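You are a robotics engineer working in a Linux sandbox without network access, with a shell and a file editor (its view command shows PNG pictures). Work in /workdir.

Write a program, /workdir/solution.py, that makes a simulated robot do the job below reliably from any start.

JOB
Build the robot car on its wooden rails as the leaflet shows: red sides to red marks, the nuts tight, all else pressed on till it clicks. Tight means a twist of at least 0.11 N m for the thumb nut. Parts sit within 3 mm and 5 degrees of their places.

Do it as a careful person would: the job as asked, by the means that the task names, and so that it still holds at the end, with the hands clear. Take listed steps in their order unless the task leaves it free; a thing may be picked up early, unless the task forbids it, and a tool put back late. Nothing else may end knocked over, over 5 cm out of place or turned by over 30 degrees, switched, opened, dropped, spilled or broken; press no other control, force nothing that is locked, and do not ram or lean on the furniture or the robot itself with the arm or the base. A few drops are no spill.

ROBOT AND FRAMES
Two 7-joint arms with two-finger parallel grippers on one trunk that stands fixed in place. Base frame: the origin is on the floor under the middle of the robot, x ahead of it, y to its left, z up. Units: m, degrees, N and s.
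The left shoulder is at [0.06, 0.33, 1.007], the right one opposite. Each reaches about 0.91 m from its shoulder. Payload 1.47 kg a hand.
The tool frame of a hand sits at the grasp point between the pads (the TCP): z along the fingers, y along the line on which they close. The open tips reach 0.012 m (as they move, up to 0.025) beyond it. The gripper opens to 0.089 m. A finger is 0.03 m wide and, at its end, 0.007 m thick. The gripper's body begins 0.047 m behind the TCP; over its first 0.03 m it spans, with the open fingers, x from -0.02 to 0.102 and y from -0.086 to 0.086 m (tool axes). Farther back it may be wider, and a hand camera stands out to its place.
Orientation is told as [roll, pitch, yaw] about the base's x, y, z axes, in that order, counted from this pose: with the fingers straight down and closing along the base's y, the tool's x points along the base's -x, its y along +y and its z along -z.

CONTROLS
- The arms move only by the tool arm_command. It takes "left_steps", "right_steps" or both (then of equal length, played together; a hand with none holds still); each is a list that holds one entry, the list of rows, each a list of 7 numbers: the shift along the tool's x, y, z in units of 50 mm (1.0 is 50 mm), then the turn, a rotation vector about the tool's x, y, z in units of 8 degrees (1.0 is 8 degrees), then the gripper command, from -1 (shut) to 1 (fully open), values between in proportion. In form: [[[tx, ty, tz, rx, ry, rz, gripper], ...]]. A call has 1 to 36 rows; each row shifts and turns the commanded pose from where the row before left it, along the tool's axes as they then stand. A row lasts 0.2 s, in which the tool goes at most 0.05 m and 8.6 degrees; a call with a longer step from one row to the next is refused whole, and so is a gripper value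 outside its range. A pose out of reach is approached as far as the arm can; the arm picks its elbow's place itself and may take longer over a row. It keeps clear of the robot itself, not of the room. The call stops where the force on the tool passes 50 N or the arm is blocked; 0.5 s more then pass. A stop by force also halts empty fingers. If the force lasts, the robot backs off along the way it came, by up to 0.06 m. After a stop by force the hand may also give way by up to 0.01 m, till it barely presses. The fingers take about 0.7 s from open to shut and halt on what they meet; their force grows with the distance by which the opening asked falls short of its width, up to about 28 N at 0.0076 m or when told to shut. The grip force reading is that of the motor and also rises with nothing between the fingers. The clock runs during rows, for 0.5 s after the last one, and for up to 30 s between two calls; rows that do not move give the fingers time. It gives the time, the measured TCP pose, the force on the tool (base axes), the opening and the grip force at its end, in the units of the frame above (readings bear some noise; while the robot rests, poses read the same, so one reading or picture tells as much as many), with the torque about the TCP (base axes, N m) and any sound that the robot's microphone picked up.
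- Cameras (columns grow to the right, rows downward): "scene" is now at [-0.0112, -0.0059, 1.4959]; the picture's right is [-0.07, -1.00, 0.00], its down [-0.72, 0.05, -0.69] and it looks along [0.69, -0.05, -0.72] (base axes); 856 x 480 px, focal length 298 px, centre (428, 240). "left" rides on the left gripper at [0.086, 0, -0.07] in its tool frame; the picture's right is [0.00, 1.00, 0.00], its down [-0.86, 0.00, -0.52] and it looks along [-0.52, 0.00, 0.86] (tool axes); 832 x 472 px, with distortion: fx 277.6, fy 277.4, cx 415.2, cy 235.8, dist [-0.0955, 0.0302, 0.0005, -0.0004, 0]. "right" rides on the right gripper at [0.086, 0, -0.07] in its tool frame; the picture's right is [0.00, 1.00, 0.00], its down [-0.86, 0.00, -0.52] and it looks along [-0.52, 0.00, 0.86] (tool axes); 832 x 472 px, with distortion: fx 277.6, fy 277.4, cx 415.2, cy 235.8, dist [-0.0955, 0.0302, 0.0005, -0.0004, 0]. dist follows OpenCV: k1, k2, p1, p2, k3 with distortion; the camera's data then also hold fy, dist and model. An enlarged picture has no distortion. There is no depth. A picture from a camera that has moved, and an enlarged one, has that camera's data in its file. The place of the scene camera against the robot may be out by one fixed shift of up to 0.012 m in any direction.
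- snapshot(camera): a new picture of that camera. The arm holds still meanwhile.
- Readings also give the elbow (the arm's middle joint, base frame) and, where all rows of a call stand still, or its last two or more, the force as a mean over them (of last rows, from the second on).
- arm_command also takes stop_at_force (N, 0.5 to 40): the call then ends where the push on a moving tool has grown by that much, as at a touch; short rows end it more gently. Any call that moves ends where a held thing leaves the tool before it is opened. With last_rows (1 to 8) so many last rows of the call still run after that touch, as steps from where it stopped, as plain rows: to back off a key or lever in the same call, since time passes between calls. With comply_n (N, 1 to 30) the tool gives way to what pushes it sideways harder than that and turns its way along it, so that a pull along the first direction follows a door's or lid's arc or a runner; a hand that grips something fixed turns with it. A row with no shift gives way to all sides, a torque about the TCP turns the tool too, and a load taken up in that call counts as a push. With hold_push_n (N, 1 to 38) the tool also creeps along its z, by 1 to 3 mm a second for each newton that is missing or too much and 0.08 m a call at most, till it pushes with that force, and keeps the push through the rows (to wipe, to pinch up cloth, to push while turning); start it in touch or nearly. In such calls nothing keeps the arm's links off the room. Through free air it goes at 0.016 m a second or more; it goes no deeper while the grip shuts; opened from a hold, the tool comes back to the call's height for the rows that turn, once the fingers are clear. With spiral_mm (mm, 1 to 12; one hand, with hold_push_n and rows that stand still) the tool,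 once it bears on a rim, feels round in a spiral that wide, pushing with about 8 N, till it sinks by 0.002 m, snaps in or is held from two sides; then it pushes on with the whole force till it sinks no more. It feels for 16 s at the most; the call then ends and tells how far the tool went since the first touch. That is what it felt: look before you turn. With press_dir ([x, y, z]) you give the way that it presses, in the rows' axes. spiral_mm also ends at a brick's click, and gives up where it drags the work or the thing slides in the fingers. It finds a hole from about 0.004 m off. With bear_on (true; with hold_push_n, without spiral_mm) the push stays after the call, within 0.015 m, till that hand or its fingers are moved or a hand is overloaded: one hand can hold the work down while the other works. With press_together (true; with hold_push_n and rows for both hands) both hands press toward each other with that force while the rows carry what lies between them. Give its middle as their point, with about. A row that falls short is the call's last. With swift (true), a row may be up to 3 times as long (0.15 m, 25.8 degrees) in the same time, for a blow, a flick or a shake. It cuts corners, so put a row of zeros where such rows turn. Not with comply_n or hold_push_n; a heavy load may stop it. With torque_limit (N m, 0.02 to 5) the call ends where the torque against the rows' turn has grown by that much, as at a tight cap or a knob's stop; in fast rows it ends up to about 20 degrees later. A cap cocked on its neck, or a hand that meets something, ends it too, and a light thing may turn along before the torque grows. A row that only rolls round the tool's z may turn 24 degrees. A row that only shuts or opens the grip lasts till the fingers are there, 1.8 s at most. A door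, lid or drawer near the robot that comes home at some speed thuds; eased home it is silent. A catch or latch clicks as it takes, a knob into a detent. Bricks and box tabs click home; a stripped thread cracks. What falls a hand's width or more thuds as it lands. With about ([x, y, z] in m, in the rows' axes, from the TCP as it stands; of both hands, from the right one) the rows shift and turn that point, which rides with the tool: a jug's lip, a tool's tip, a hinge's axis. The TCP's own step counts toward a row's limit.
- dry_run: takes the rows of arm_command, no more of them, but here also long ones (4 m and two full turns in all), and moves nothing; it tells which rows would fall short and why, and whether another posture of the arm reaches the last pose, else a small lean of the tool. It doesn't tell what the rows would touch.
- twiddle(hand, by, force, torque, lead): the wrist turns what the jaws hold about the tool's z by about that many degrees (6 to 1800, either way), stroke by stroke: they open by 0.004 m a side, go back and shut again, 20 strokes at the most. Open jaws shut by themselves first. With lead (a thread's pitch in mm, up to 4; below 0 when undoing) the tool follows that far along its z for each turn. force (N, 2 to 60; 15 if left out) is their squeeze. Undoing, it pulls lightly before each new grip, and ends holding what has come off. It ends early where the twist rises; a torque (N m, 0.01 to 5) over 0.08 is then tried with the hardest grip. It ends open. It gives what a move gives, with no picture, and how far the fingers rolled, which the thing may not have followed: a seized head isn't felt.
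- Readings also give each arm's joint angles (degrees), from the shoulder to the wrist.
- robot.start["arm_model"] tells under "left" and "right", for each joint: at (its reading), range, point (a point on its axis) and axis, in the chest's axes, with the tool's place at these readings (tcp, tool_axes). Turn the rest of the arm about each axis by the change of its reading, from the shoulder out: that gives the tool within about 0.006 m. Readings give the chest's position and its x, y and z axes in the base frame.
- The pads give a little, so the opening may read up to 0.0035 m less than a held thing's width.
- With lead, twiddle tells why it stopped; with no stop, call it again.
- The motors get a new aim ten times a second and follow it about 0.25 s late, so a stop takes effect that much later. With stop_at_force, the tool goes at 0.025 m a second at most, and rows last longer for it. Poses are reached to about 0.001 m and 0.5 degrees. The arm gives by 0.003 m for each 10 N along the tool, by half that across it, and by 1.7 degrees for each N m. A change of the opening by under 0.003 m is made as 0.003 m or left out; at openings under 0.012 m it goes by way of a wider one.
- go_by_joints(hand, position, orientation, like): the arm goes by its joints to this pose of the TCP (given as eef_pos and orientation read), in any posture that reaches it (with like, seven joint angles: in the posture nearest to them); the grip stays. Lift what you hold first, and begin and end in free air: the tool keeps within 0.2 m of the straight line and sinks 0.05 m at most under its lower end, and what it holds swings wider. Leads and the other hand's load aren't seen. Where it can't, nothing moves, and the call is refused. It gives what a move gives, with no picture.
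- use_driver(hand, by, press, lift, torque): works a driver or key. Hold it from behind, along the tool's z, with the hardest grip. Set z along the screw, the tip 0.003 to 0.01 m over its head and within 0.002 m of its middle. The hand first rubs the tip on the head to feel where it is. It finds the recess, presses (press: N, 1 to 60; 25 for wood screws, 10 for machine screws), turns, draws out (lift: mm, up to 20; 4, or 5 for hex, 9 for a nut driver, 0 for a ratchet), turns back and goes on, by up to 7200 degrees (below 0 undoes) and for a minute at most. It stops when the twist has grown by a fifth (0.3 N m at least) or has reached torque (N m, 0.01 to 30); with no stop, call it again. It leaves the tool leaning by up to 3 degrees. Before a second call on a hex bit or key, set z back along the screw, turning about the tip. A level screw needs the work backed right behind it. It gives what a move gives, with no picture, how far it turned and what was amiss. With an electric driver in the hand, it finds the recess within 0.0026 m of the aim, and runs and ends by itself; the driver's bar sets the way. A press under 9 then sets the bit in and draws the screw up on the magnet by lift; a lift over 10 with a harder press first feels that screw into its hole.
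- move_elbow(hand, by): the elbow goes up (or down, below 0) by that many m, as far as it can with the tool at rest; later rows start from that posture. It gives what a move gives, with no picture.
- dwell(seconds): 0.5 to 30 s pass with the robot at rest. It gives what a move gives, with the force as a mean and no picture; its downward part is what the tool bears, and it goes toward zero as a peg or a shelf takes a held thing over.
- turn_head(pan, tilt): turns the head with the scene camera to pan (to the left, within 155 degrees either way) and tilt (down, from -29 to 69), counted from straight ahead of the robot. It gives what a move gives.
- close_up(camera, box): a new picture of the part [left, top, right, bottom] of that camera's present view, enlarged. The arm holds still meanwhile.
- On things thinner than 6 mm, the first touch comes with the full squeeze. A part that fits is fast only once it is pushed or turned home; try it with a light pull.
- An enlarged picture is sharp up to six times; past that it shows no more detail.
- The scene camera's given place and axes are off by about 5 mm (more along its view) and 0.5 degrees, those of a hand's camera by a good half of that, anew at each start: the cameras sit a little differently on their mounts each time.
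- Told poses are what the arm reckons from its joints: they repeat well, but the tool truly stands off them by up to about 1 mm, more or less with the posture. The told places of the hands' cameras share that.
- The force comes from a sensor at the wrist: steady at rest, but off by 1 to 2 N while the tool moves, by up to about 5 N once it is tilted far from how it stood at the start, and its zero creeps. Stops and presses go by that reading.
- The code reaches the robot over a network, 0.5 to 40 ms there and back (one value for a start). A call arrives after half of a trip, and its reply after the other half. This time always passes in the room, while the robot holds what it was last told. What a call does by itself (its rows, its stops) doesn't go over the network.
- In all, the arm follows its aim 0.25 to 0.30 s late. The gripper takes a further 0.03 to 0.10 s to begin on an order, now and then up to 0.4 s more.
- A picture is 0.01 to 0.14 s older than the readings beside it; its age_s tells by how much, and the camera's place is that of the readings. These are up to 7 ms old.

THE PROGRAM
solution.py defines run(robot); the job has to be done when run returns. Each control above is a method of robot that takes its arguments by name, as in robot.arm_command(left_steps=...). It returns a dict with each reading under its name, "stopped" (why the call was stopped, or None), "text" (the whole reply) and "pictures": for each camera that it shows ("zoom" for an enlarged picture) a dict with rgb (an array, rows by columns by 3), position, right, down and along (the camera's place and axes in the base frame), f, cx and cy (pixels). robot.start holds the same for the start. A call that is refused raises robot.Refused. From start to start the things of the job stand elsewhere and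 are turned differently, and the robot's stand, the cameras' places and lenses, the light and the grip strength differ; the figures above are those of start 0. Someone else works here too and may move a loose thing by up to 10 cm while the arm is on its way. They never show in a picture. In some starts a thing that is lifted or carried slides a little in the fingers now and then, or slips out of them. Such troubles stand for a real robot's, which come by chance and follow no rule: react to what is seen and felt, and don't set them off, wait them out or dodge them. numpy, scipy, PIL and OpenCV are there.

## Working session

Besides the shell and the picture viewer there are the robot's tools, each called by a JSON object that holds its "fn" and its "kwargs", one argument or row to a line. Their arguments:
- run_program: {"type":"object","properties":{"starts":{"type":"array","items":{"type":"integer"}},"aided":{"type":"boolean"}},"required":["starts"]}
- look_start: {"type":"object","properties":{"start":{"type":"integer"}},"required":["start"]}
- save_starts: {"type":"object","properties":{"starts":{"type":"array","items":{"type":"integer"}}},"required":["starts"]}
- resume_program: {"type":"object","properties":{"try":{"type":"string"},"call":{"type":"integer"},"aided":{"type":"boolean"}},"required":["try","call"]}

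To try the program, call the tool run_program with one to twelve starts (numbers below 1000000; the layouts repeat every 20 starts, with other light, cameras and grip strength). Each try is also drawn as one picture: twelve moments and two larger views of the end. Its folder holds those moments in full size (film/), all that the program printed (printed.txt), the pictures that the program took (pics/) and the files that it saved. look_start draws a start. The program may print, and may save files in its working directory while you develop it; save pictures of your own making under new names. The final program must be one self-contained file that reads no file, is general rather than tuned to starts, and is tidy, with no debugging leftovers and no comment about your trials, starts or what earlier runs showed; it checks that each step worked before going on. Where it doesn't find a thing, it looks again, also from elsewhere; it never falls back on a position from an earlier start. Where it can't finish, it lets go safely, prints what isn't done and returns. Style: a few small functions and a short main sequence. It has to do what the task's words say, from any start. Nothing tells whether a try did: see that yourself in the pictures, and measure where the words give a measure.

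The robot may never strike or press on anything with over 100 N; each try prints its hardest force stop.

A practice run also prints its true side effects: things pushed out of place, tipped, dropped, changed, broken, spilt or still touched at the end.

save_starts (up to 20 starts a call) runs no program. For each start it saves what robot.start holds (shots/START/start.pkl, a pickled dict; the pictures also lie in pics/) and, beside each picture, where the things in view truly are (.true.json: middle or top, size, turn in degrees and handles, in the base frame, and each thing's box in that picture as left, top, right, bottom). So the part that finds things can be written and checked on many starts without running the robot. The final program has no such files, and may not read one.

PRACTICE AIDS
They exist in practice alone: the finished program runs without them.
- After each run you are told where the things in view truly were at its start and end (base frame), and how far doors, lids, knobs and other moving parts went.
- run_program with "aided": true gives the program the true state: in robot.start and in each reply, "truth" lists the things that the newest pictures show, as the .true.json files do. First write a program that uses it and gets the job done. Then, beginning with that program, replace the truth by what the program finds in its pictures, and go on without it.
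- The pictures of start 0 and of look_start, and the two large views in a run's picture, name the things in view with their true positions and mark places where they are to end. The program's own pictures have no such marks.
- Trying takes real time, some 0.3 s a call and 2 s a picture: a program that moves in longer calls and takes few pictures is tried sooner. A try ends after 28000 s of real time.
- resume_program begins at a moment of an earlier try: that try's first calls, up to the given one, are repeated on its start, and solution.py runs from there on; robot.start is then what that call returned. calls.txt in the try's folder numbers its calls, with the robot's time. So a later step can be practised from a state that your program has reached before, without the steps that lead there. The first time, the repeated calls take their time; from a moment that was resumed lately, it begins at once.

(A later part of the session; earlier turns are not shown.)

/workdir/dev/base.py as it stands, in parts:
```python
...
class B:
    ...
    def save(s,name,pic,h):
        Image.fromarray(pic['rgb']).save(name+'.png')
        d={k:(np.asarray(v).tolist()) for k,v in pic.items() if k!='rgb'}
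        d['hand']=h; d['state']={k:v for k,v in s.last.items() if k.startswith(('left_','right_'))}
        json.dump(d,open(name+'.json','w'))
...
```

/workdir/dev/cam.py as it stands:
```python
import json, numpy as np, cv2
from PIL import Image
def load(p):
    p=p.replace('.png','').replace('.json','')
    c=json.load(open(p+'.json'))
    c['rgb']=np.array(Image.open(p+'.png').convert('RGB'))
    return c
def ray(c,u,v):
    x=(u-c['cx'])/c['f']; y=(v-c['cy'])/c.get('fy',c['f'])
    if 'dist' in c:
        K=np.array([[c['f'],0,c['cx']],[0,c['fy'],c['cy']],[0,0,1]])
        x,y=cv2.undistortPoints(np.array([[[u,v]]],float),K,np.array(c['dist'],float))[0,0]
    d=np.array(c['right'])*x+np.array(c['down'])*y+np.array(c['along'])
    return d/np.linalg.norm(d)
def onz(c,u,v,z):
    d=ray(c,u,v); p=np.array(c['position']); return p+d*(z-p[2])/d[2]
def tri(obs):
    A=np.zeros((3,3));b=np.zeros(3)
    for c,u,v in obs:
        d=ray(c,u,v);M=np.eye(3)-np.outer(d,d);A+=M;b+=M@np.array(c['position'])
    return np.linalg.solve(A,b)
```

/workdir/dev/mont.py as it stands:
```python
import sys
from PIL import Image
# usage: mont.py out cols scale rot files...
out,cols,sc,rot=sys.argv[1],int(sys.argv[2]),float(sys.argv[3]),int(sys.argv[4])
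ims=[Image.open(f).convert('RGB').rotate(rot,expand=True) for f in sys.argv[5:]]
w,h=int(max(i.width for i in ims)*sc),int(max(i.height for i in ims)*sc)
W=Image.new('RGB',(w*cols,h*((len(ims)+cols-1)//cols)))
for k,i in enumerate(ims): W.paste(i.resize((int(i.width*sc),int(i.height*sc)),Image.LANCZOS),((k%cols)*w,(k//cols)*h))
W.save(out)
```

```bash
cd /workdir; python3 - <<'EOF'
import re
L=open('runs/005_start0/printed.txt').read().split('\n')
for i,l in enumerate(L):
    l=re.sub(r' F .*? q ',' q ',l)
    if i<3 or 8<i<17 or 50<i<78: print(l[:210])
EOF
```

```text
 left t 5.9 p [0.4505, 0.2946, 1.0544] [1.3, 0.3, -28.4] q [80.8, -38.1, -55.5, 118.0, -31.9, 87.0, -174.3] stopped in row 3 (left hand): the arm was blocked (forearm on something outside); the commanded pose i
 right t 5.9 p [0.4504, -0.3485, 1.0498] [-0.3, -0.1, -30.0] q [67.3, -34.5, -53.7, 119.3, -27.6, 83.8, -127.7] stopped in row 3 (left hand): the arm was blocked (forearm on something outside); the commanded po
 right t 10.7 p [0.6211, -0.1751, 0.9507] [0.0, 25.1, 179.9] q [65.6, 12.3, -50.2, 119.2, 3.7, 28.9, 15.2] None {'hardest press of base, trunk or arm so far': '133 N', 'stops so far': 1}
 right t 26.1 p [0.6856, -0.0553, 0.917] [-0.3, 30.0, 179.8] q [59.5, 34.1, -39.1, 98.7, 13.5, 27.3, 20.1] None {'hardest press of base, trunk or arm so far': '133 N', 'stops so far': 1}
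 right t 29.0 p [0.7093, -0.0588, 0.9208] [0.3, 19.9, -159.7] q [41.2, 37.0, -24.3, 82.8, 18.6, 43.8, -7.7] None {'hardest press of base, trunk or arm so far': '133 N', 'stops so far': 1}
 right t 33.0 p [0.6367, -0.0847, 0.8877] [0.1, 54.8, -160.2] q [9.9, 26.9, 20.9, 129.3, 23.8, -32.8, -23.0] None {'hardest press of base, trunk or arm so far': '133 N', 'stops so far': 1}
 right t 37.1 p [0.6787, -0.1073, 0.9041] [-28.5, 9.8, 127.4] q [65.2, 35.0, -50.6, 105.4, 53.3, 28.4, 34.5] None {'hardest press of base, trunk or arm so far': '133 N', 'stops so far': 1}
 right t 43.1 p [0.6553, -0.0418, 0.9042] [28.5, 10.2, -87.4] q [53.4, 27.2, -28.7, 107.5, 23.2, 19.4, -79.1] None {'hardest press of base, trunk or arm so far': '133 N', 'stops so far': 1}
motorR right t 50.6 p [0.5694, -0.1958, 0.8787] [-0.1, 29.9, -179.9] q [86.8, 17.0, -67.0, 138.0, 27.3, 8.3, -1.7] None {'hardest press of base, trunk or arm so far': '133 N', 'stops so far': 1}
strapR right t 52.0 p [0.5514, -0.2596, 0.8788] [-0.1, 30.0, -179.9] q [94.9, 9.3, -82.0, 145.3, 22.3, 4.5, -6.5] None {'hardest press of base, trunk or arm so far': '133 N', 'stops so far': 1}
head right t 53.5 p [0.551, -0.3545, 0.8807] [-0.1, 30.1, -179.7] q [99.1, 1.8, -98.9, 146.4, 23.3, 4.1, -22.3] None {'hardest press of base, trunk or arm so far': '133 N', 'stops so far': 1}
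 left t 128.7 p [0.4559, 0.2755, 1.052] [2.5, 0.8, -33.1] q [87.6, -39.1, -57.8, 116.9, -34.7, 88.2, -174.5] None {'hardest press of base, trunk or arm so far': '133 N', 'stops so far': 2}
 left t 131.3 p [0.4559, 0.2755, 1.052] [2.5, 0.8, -33.1] q [87.6, -39.1, -57.8, 116.9, -34.7, 88.2, -174.5] None {'hardest press of base, trunk or arm so far': '133 N', 'stops so far': 2}
skip (0.72, -0.055, 0.78) 0 30 0 left hand would fall short: row 1 (row 1: joint 7 at its end (1 is at the shoulder); short
skip (0.72, -0.055, 0.78) -20 20 0 left hand would fall short: row 1 (row 1: joint 7 at its end (1 is at the shoulder); short
skip (0.72, -0.055, 0.78) -20 55 0 left hand would fall short: row 1 (row 1: joint 7 at its end (1 is at the shoulder); short
 left t 136.5 p [0.6544, -0.0697, 0.9031] [-28.3, 9.7, 87.3] q [175.5, -49.4, -124.3, 86.6, -68.6, 46.2, -16.7] None {'hardest press of base, trunk or arm so far': '133 N', 'stops so far': 2}
 left t 142.5 p [0.6793, -0.0016, 0.9029] [28.5, 9.8, -127.2] q [167.4, -45.8, -125.9, 91.7, -64.6, 40.4, 117.5] None {'hardest press of base, trunk or arm so far': '133 N', 'stops so far': 2}
motorL left t 148.6 p [0.5723, 0.0855, 0.8779] [0.2, 30.0, -179.4] q [146.4, -29.2, -113.9, 121.9, -74.5, 39.0, 82.4] None {'hardest press of base, trunk or arm so far': '133 N', 'stops so far': 2}
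driver left t 149.9 p [0.6163, 0.1589, 0.881] [0.3, 30.0, 179.8] q [136.7, -32.0, -114.1, 120.2, -74.4, 35.1, 71.3] None {'hardest press of base, trunk or arm so far': '133 N', 'stops so far': 2}
module left t 151.5 p [0.5743, 0.2404, 0.8765] [-0.3, 30.1, 180.0] q [114.9, -21.2, -106.5, 133.9, -71.5, 22.6, 65.7] None {'hardest press of base, trunk or arm so far': '133 N', 'stops so far': 2}
deck left t 153.4 p [0.7402, 0.2349, 0.936] [-0.2, 29.9, 180.0] q [140.5, -44.6, -116.9, 94.6, -65.8, 45.2, 47.2] None {'hardest press of base, trunk or arm so far': '133 N', 'stops so far': 2}
wheelL left t 156.0 p [0.7653, 0.1014, 0.9525] [-0.1, 29.9, 179.9] q [164.4, -51.2, -121.9, 75.0, -66.8, 55.7, 51.8] None {'hardest press of base, trunk or arm so far': '133 N', 'stops so far': 2}
motorL left t 161.3 p [0.5603, 0.0559, 0.8722] [-24.3, 4.2, 99.2] q [147.2, -40.2, -106.4, 117.3, -74.8, 51.5, 0.8] None {'hardest press of base, trunk or arm so far': '133 N', 'stops so far': 2}
driver left t 162.7 p [0.6063, 0.1326, 0.8733] [-24.8, 4.3, 99.1] q [137.6, -41.1, -107.4, 116.8, -75.1, 47.1, -8.8] None {'hardest press of base, trunk or arm so far': '133 N', 'stops so far': 2}
module left t 164.3 p [0.564, 0.2126, 0.8696] [-24.7, 4.2, 99.1] q [114.9, -35.7, -97.9, 131.1, -74.9, 39.6, -13.0] None {'hardest press of base, trunk or arm so far': '133 N', 'stops so far': 2}
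deck left t 166.1 p [0.7145, 0.1832, 0.9191] [-24.3, 4.1, 99.2] q [143.4, -49.8, -110.7, 93.7, -68.9, 55.0, -28.0] None {'hardest press of base, trunk or arm so far': '133 N', 'stops so far': 2}
wheelL left t 167.8 p [0.7408, 0.0477, 0.9353] [-24.8, 4.3, 99.1] q [169.5, -57.4, -115.6, 70.2, -70.9, 65.1, -25.0] None {'hardest press of base, trunk or arm so far': '133 N', 'stops so far': 2}
motorL left t 173.8 p [0.5603, 0.1122, 0.872] [24.7, 4.3, -99.1] q [149.0, -20.0, -122.4, 125.8, -57.4, 30.9, 148.9] None {'hardest press of base, trunk or arm so far': '133 N', 'stops so far': 2}
driver left t 175.1 p [0.6073, 0.1863, 0.8738] [24.6, 4.1, -99.4] q [141.6, -23.1, -124.9, 122.9, -55.1, 28.2, 136.3] None {'hardest press of base, trunk or arm so far': '133 N', 'stops so far': 2}
module left t 176.7 p [0.5634, 0.2671, 0.8689] [24.8, 4.2, -99.3] q [117.9, -12.5, -113.5, 137.4, -45.4, 16.7, 122.5] None {'hardest press of base, trunk or arm so far': '133 N', 'stops so far': 2}
deck left t 178.4 p [0.7144, 0.2892, 0.9192] [24.5, 4.1, -98.9] q [138.1, -35.8, -125.7, 100.8, -48.8, 39.1, 114.8] None {'hardest press of base, trunk or arm so far': '133 N', 'stops so far': 2}
wheelL left t 181.0 p [0.7409, 0.1545, 0.9354] [24.7, 4.2, -98.8] q [160.0, -42.1, -130.2, 85.0, -52.3, 49.1, 125.1] None {'hardest press of base, trunk or arm so far': '133 N', 'stops so far': 2}
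motorL left t 186.6 p [0.5164, 0.0847, 0.8453] [0.1, 59.8, -180.0] q [154.7, -22.7, -116.4, 141.3, -125.9, 53.9, 139.5] None {'hardest press of base, trunk or arm so far': '133 N', 'stops so far': 2}
driver left t 188.0 p [0.5634, 0.1602, 0.848] [0.3, 59.8, -179.9] q [143.3, -21.2, -119.8, 139.8, -138.4, 43.6, 141.2] None {'hardest press of base, trunk or arm so far': '133 N', 'stops so far': 2}
module left t 190.3 p [0.5222, 0.2388, 0.8432] [-0.5, 60.4, 179.5] q [128.3, -6.3, -114.6, 150.3, -154.7, 36.4, 160.7] None {'hardest press of base, trunk or arm so far': '133 N', 'stops so far': 2}
deck left t 192.9 p [0.6605, 0.2361, 0.8955] [0.3, 60.0, -179.6] q [138.3, -24.9, -127.6, 123.3, -142.4, 27.5, 132.4] None {'hardest press of base, trunk or arm so far': '133 N', 'stops so far': 2}
wheelL left t 194.6 p [0.687, 0.101, 0.9121] [0.2, 59.9, -179.5] q [156.7, -34.5, -127.0, 112.3, -122.8, 40.6, 116.1] None {'hardest press of base, trunk or arm so far': '133 N', 'stops so far': 2}
```

View /workdir/runs/005_start0/film.png

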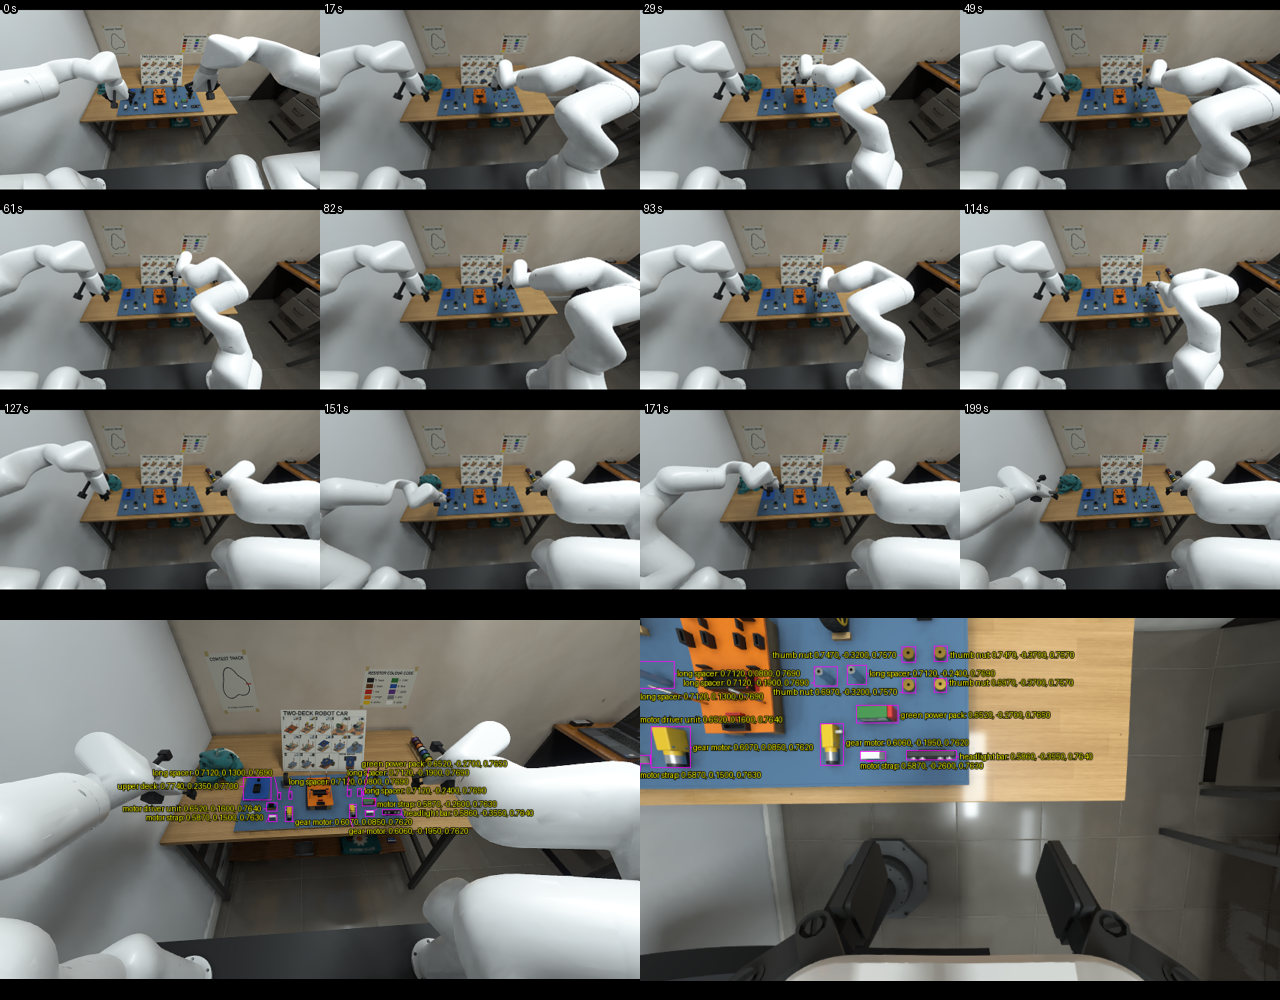

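```bash
cd /workdir/runs/005_start0; ls *.png | tr '\n' ' '; python3 ../../dev/mont.py /tmp/m.png 2 0.9 0 fingR_89.png fingR_20.png fingR_89_-1.png fingR_20_-1.png chR0.png chR2.png
```

```text
ant0.png ant1.png ant2.png ant3.png chL3.png chL3_0.png chL3_1.png chL3_2.png chL3_3.png chL4.png chL4_0.png chL4_1.png chL4_2.png chL4_3.png chR0.png chR0_0.png chR0_1.png chR0_2.png chR0_3.png chR1.png chR1_0.png chR1_1.png chR1_2.png chR1_3.png chR2.png chR2_0.png chR2_1.png chR2_2.png chR2_3.png chR3.png chR3_0.png chR3_1.png chR3_2.png chR3_3.png chR4.png chR4_0.png chR4_1.png chR4_2.png chR4_3.png deck0.png deck1.png deck2.png deck3.png driver0.png driver1.png driver2.png driver3.png film.png fingL_20.png fingL_20_-1.png fingL_20_1.png fingL_40.png fingL_40_-1.png fingL_40_1.png fingL_5.png fingL_5_-1.png fingL_5_1.png fingL_60.png fingL_60_-1.png fingL_60_1.png fingL_89.png fingL_89_-1.png fingL_89_1.png fingR_20.png fingR_20_-1.png fingR_20_1.png fingR_40.png fingR_40_-1.png fingR_40_1.png fingR_5.png fingR_5_-1.png fingR_5_1.png fingR_60.png fingR_60_-1.png fingR_60_1.png fingR_89.png fingR_89_-1.png fingR_89_1.png head0.png head1.png head2.png head3.png module0.png module1.png module2.png module3.png motorL0.png motorL1.png motorL2.png motorL3.png motorR0.png motorR1.png motorR2.png motorR3.png nut0.png nut1.png nut2.png nut3.png pack0.png pack1.png pack2.png pack3.png spacer0.png spacer1.png spacer2.png spacer3.png strapR0.png strapR1.png strapR2.png strapR3.png wheelL0.png wheelL1.png wheelL2.png wheelL3.png wheelR0.png wheelR1.png wheelR2.png wheelR3.png 
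```

View /tmp/m.png

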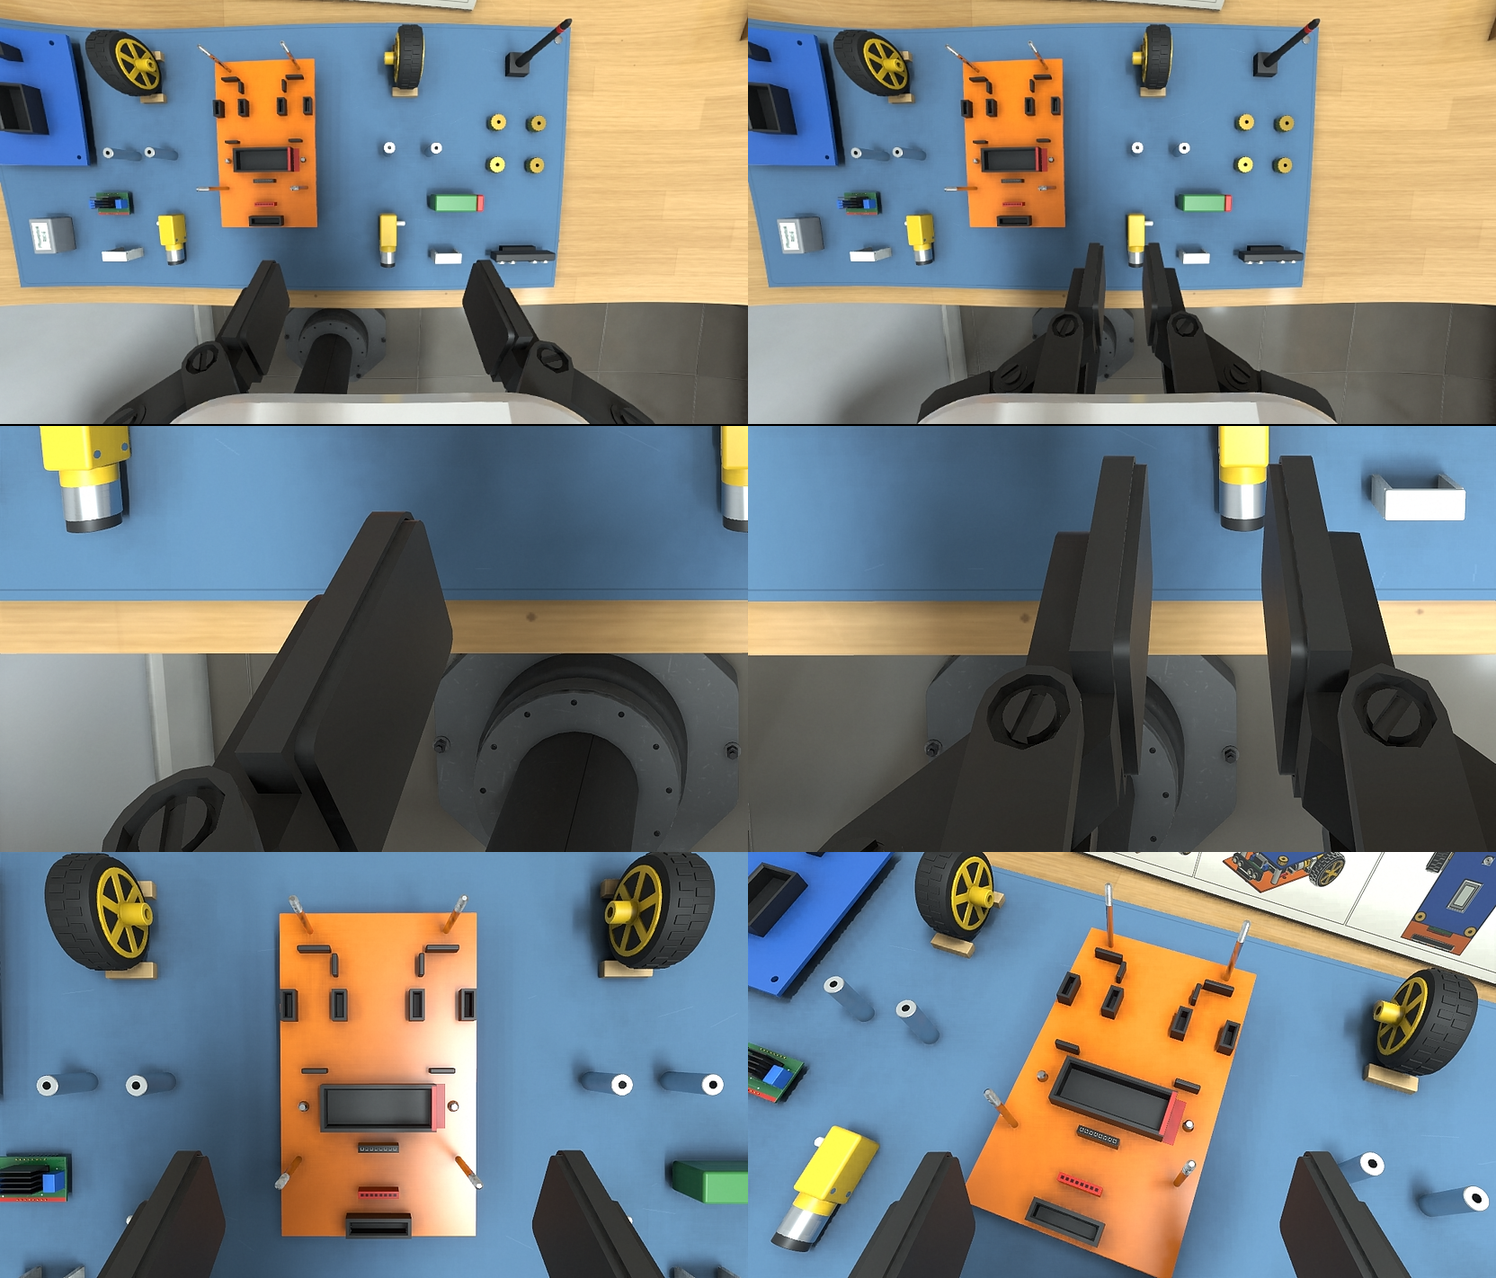

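```bash
cd /workdir; cat > dev/ba.py <<'EOF'
# hand-eye calibration of a picture set from SIFT matches (dev only)
import sys,glob,json,os; sys.path.insert(0,'dev')
from cam import *
from scipy.spatial.transform import Rotation as Rot
from scipy.optimize import least_squares
np.set_printoptions(precision=4,suppress=True,linewidth=200)
d=sys.argv[1]
out={}
for hand in('right','left'):
    V=[]
    for f in sorted(glob.glob(d+'/*.json')):
        if 'calib' in f or 'fing' in f: continue
        c=load(f)
        if c['hand']!=hand or 'dist' in c: continue
        g=cv2.cvtColor(c['rgb'],cv2.COLOR_RGB2GRAY)
        kp,de=cv2.SIFT_create(600,contrastThreshold=0.02).detectAndCompute(g,None)
        if len(kp)<5: continue
        c['kp']=np.array([k.pt for k in kp])+0.25; c['de']=de; c['name']=f
        c['A']=np.array([c['right'],c['down'],c['along']]).T; c['p']=np.array(c['position'])
        del c['rgb']; V.append(c)
    M=[]
    bf=cv2.BFMatcher()
    def rays(c,idx): 
        r=np.c_[(c['kp'][idx]-[c['cx'],c['cy']])/c['f'],np.ones(len(idx))]; return r/np.linalg.norm(r,axis=1)[:,None]
    for i,a in enumerate(V):
        for j,b in enumerate(V[:i]):
            if np.linalg.norm(a['p']-b['p'])<0.02: continue
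            ms=[m for m,n in bf.knnMatch(a['de'],b['de'],k=2) if m.distance<0.75*n.distance]
            if len(ms)<3: continue
            ra=rays(a,[m.queryIdx for m in ms]); rb=rays(b,[m.trainIdx for m in ms])
            wa=ra@a['A'].T; wb=rb@b['A'].T; n=np.cross(wa,wb); nn=np.linalg.norm(n,axis=1)
            e=(n@(b['p']-a['p']))/nn; t=np.einsum('ij,ij->i',np.cross(b['p']-a['p'],wb),n)/nn**2
            z=a['p'][2]+t*wa[:,2]
            ok=(abs(e)<0.006)&(z>0.73)&(z<0.86)&(nn>0.1)
            for k in np.where(ok)[0]: M.append((i,j,*ra[k],*rb[k]))
    M=np.array(M); I=M[:,0].astype(int); J=M[:,1].astype(int)
    A=np.array([v['A'] for v in V]); P=np.array([v['p'] for v in V])
    def res(x):
        A2=A@Rot.from_rotvec(x[3:]).as_matrix(); P2=P+A@x[:3]
        wa=np.einsum('nij,nj->ni',A2[I],M[:,2:5]); wb=np.einsum('nij,nj->ni',A2[J],M[:,5:8])
        n=np.cross(wa,wb); n/=np.linalg.norm(n,axis=1)[:,None]
        return np.einsum('ij,ij->i',n,P2[J]-P2[I])*1000
    x=np.zeros(6)
    for fs in(2,1,.4,.25): x=least_squares(res,x,loss='cauchy',f_scale=fs,x_scale=1e-3).x
    print(hand,len(V),len(M),'shift mm',x[:3]*1000,'rot deg',np.degrees(x[3:]),'median',np.median(abs(res(x))),np.median(abs(res(x*0))))
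    out[hand]=x.tolist()
json.dump(out,open(d+'/calib.json','w'))
EOF
time python3 dev/ba.py runs/005_start0
```

```text
right 57 1530 shift mm [-0.9229 -2.4455 -5.6416] rot deg [-0.0741 -0.1158  0.1299] median 0.6303090454933087 1.4940591908137753
left 30 957 shift mm [1.6356 1.3103 1.7728] rot deg [ 0.1314  0.1375 -0.0145] median 0.26694936938483027 2.3102758122814717
real	0m13.941s
user	0m15.709s
sys	0m1.582s
```

```bash
cd /workdir/runs/005_start0; python3 ../../dev/mont.py /tmp/m.png 4 0.55 0 motorR{0,1,2,3}.png driver{0,1,2,3}.png head{0,1,2,3}.png wheelR{0,1,2,3}.png ant{0,1,2,3}.png deck{0,1,2,3}.png
```

```text
(no output)
```

View /tmp/m.png

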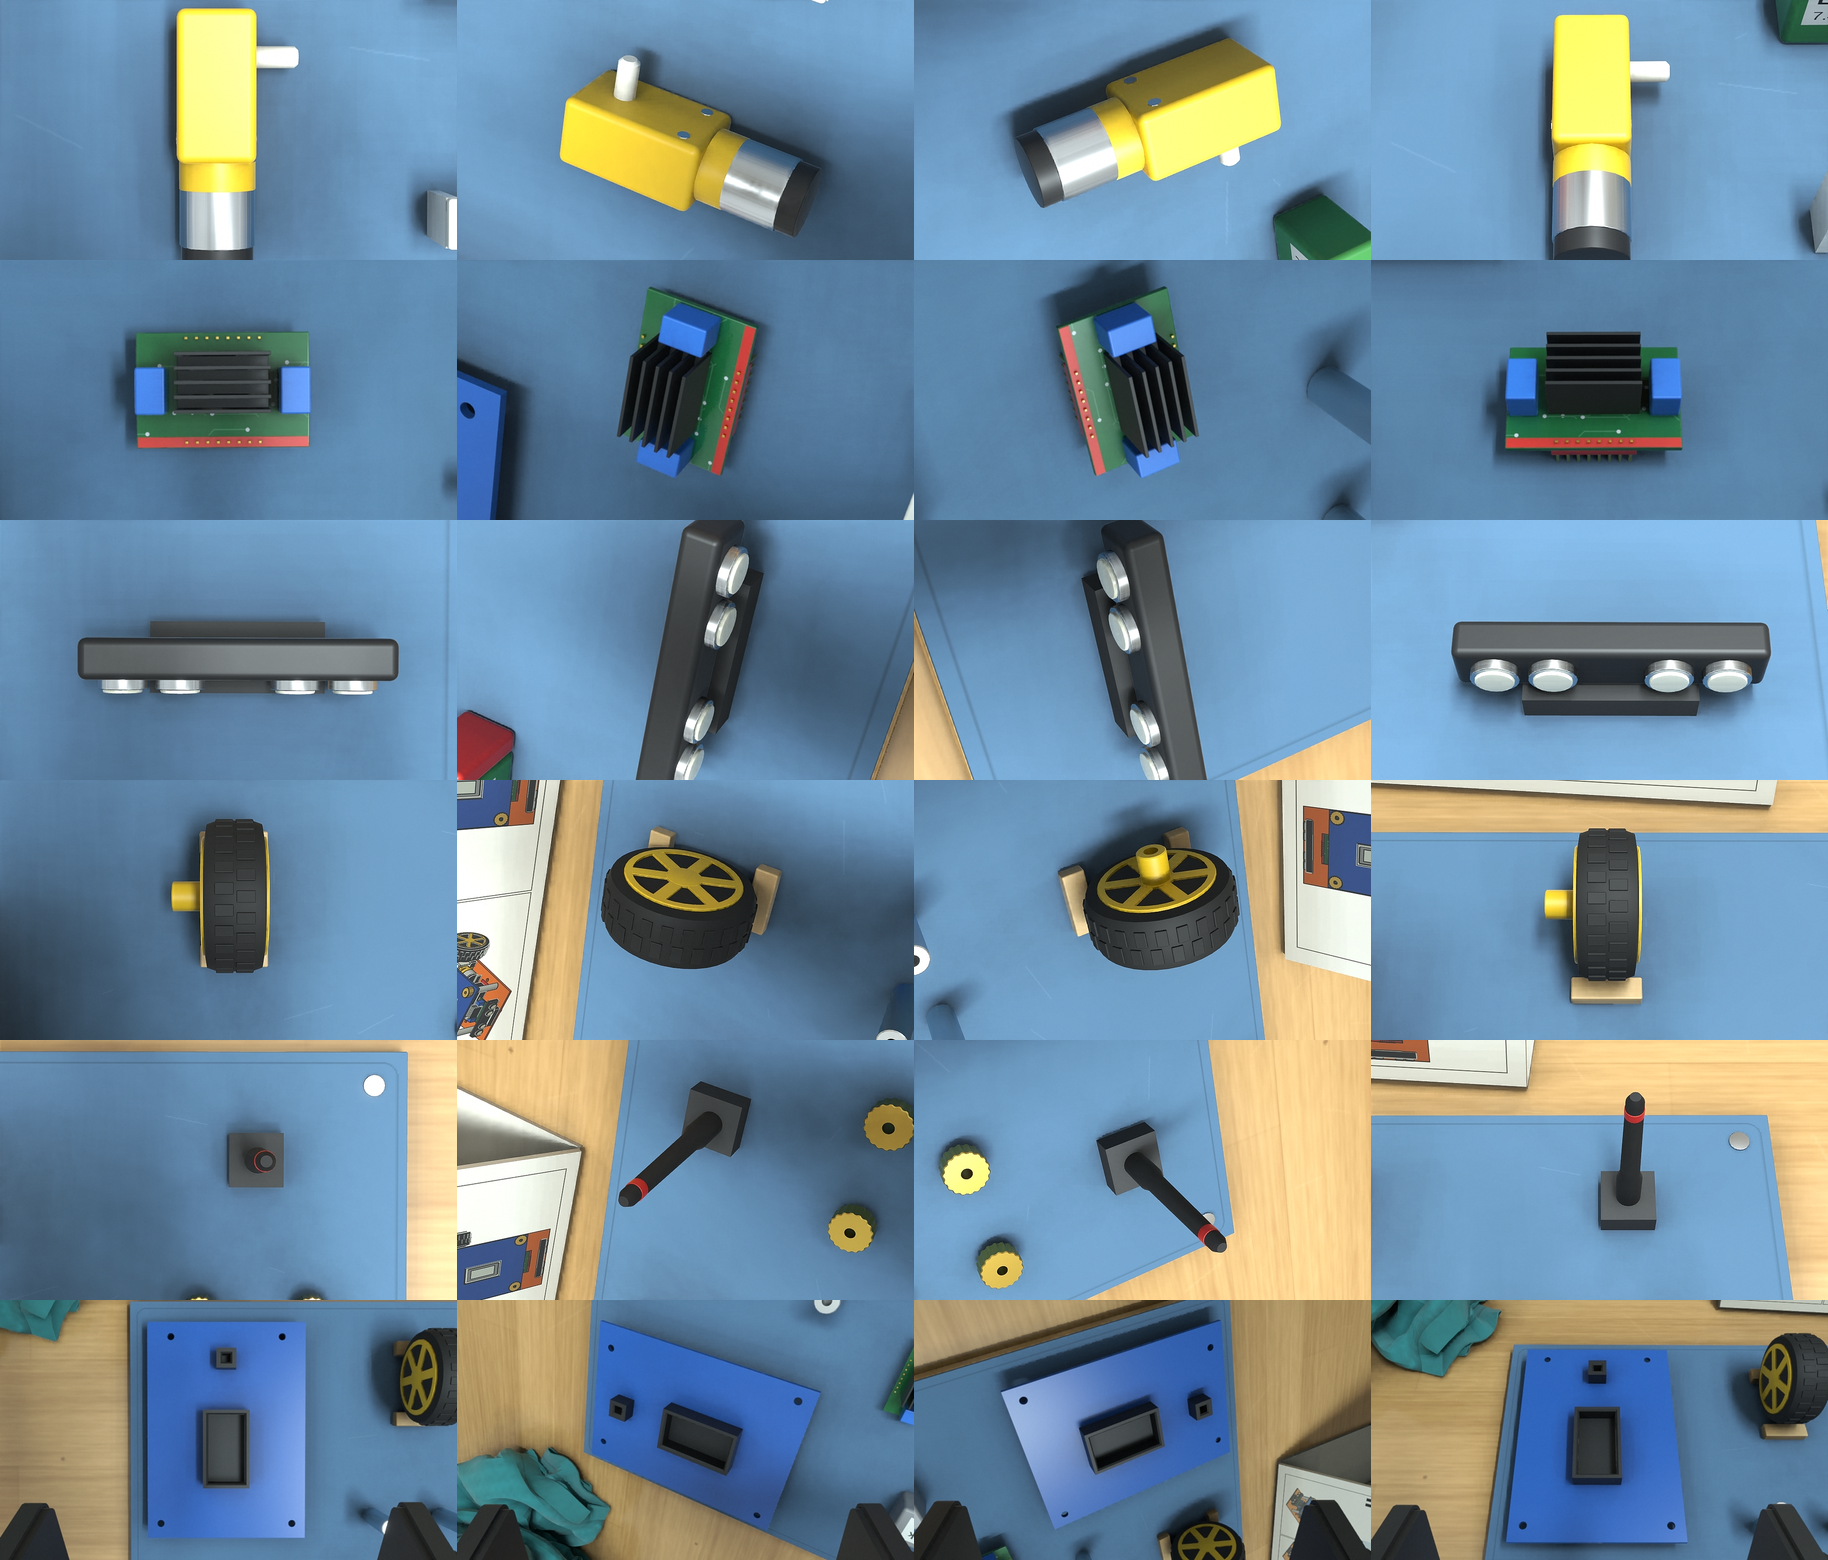

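```bash
cd /workdir; cat >> dev/cam.py <<'EOF'
import os
from scipy.spatial.transform import Rotation as Rot
np.set_printoptions(precision=4,suppress=True,linewidth=200)
def loadc(p):
    c=load(p); x=np.array(json.load(open(os.path.dirname(p)+'/calib.json'))[c['hand']])
    A=np.array([c['right'],c['down'],c['along']]).T
    c['position']=np.array(c['position'])+A@x[:3]
    c['right'],c['down'],c['along']=(A@Rot.from_rotvec(x[3:]).as_matrix()).T
    return c
def proj(c,P):
    q=(np.array(P)-c['position'])@np.array([c['right'],c['down'],c['along']]).T
    return q[...,:2]/q[...,2:]*c['f']+[c['cx'],c['cy']]
def ortho(c,x0,y0,z,hx,hy,ppm,grid=5):
    xs=x0+hx-np.arange(int(2*hx*1000*ppm))/ppm/1000; ys=y0+hy-np.arange(int(2*hy*1000*ppm))/ppm/1000
    X,Y=np.meshgrid(xs,ys,indexing='ij'); uv=proj(c,np.stack([X,Y,X*0+z],-1)).astype(np.float32)
    im=cv2.remap(c['rgb'],uv[...,0],uv[...,1],cv2.INTER_LINEAR)
    o=im.copy()
    for k in range(-100,101,grid):
        r=int(round((hx*1000-k)*ppm)); cc=int(round((hy*1000-k)*ppm))
        cv2.line(o,(0,r),(o.shape[1],r),(255,255,255) if k else (255,0,255),1); cv2.line(o,(cc,0),(cc,o.shape[0]),(255,255,255) if k else (255,0,255),1)
    im=cv2.addWeighted(im,0.7,o,0.3,0)
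    for k in range(-100,101,10):
        r=int(round((hx*1000-k)*ppm)); cc=int(round((hy*1000-k)*ppm))
        cv2.putText(im,str(k),(0,r),0,0.4,(255,255,0)); cv2.putText(im,str(k),(cc,10),0,0.4,(255,255,0))
    return im
EOF
cat > /tmp/a.py <<'EOF'
import sys; sys.path.insert(0,'dev')
from cam import *
D='runs/005_start0/'
a=loadc(D+'chR0');b=loadc(D+'chR2')
for n,p,q in [('TL',(280,61),(341,77)),('TR',(476,62),(507,121)),('BL',(281,384),(217,347)),('stud',(294,47),(360,33)),('stud',(464,47),(498,72)),('stud',(281,333),(241,241)),('stud',(478,333),(443,314)),('sp',(622,232),(624,312)),('sp',(136,233),(158,157))]:
    print(n,tri([(a,p[0]/.9,p[1]/.9),(b,q[0]/.9,q[1]/.9)]))
im=sum(ortho(loadc(D+f'chR0_{j}'),0.722,-0.055,0.776,0.1,0.06,7).astype(int)*((abs(0.822-np.arange(1400)/7000-x)<=w)[:,None,None]) for j,(x,w) in enumerate([(0.645,0.03),(0.70,0.025),(0.745,0.02),(0.795,0.03)]))
Image.fromarray(np.clip(im,0,255).astype(np.uint8)).save('/tmp/m.png')
EOF
python3 /tmp/a.py
```

```text
TL [0.8079 0.001  0.7787]
TR [ 0.805  -0.1091  0.7852]
BL [ 0.6256 -0.0017  0.7816]
stud [ 0.797  -0.0177  0.8316]
stud [ 0.7971 -0.0934  0.8303]
stud [ 0.669  -0.0113  0.8317]
stud [ 0.6686 -0.1006  0.8302]
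sp [ 0.7112 -0.1909  0.7838]
sp [0.7112 0.0804 0.7837]
```

View /tmp/m.png

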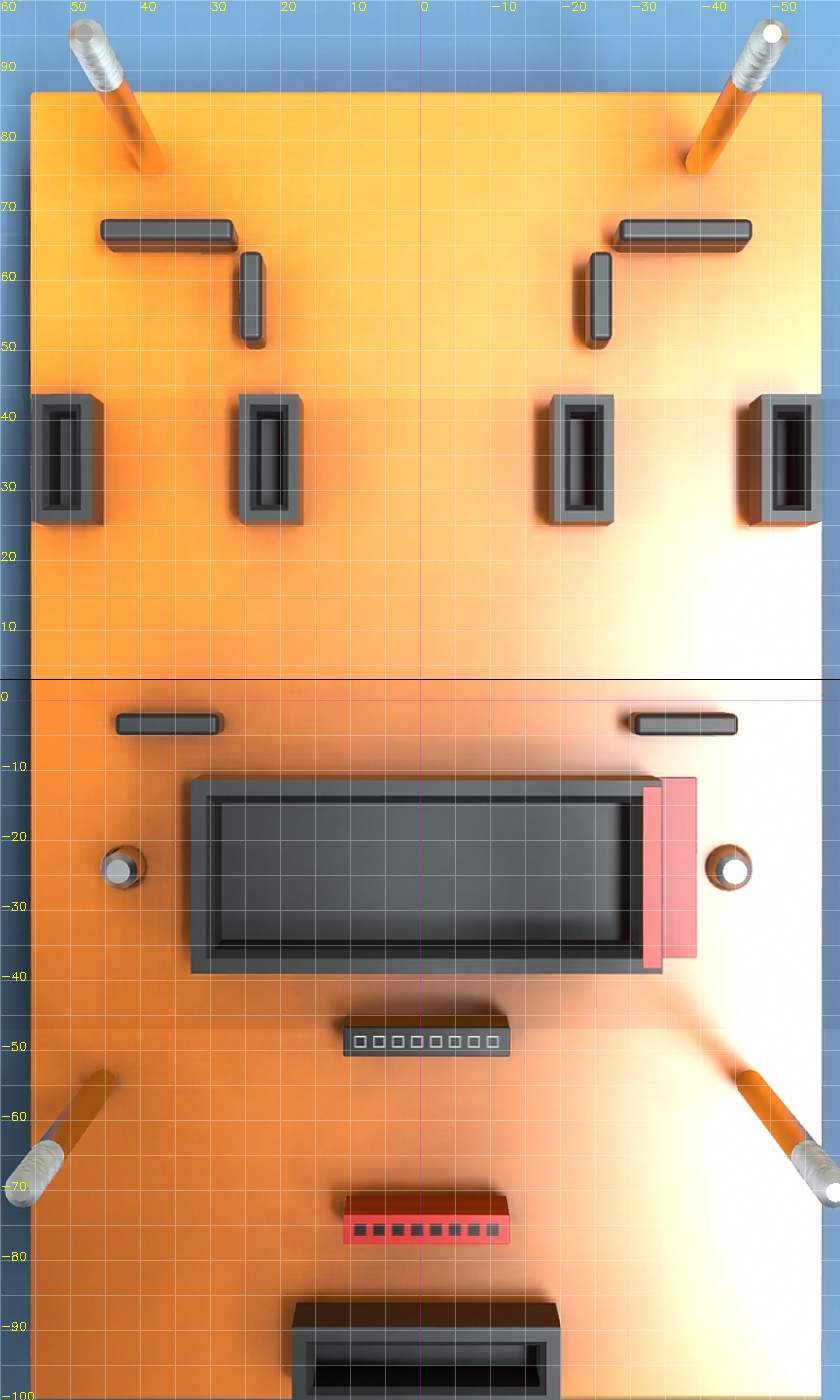

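```bash
cd /workdir; cat > /tmp/a.py <<'EOF'
import sys; sys.path.insert(0,'dev')
from cam import *
D='runs/005_start0/'
ims=[]
for n,x,y,z,hx,hy in [('motorR0',.606,-.195,.762,.03,.03),('strapR0',.587,-.26,.776,.03,.03),('head0',.586,-.355,.776,.04,.04),('pack0',.652,-.27,.779,.03,.03),('driver0',.652,.16,.76,.03,.03),('module0',.61,.25,.771,.04,.04),('wheelR0',.80,-.205,.783,.04,.04),('ant0',.80,-.345,.763,.03,.03),('deck0',.774,.235,.766,.08,.08)]:
    c=loadc(D+n); dz=-.003 if c['hand']=='right' else 0
    ims.append(cv2.resize(ortho(c,x,y,z+dz,hx,hy,0.25/hx),(500,500)))
Image.fromarray(np.vstack([np.hstack(ims[i:i+3]) for i in(0,3,6)])).save('/tmp/m.png')
s=.55
a=loadc(D+'ant0');b=loadc(D+'ant1');c=loadc(D+'ant2')
print(tri([(a,266/s,121/s),(b,(624-457)/s,161/s),(c,(1221-914)/s,206/s)]), tri([(a,228/s,93/s),(b,(695-457)/s,49/s)]))
a=loadc(D+'deck0');b=loadc(D+'deck1')
print(tri([(a,292/s,223/s),(b,(604-457)/s,141/s)]),tri([(a,165/s,223/s),(b,(757-457)/s,213/s)]),tri([(a,171/s,36/s),(b,(604-457)/s,141/s)]))
EOF
python3 /tmp/a.py
```

```text
[ 0.8159 -0.3451  0.8344] [ 0.8343 -0.3364  0.7224]
[0.7514 0.1959 0.8808] [0.709  0.2768 0.7671] [0.8368 0.2731 0.7652]
```

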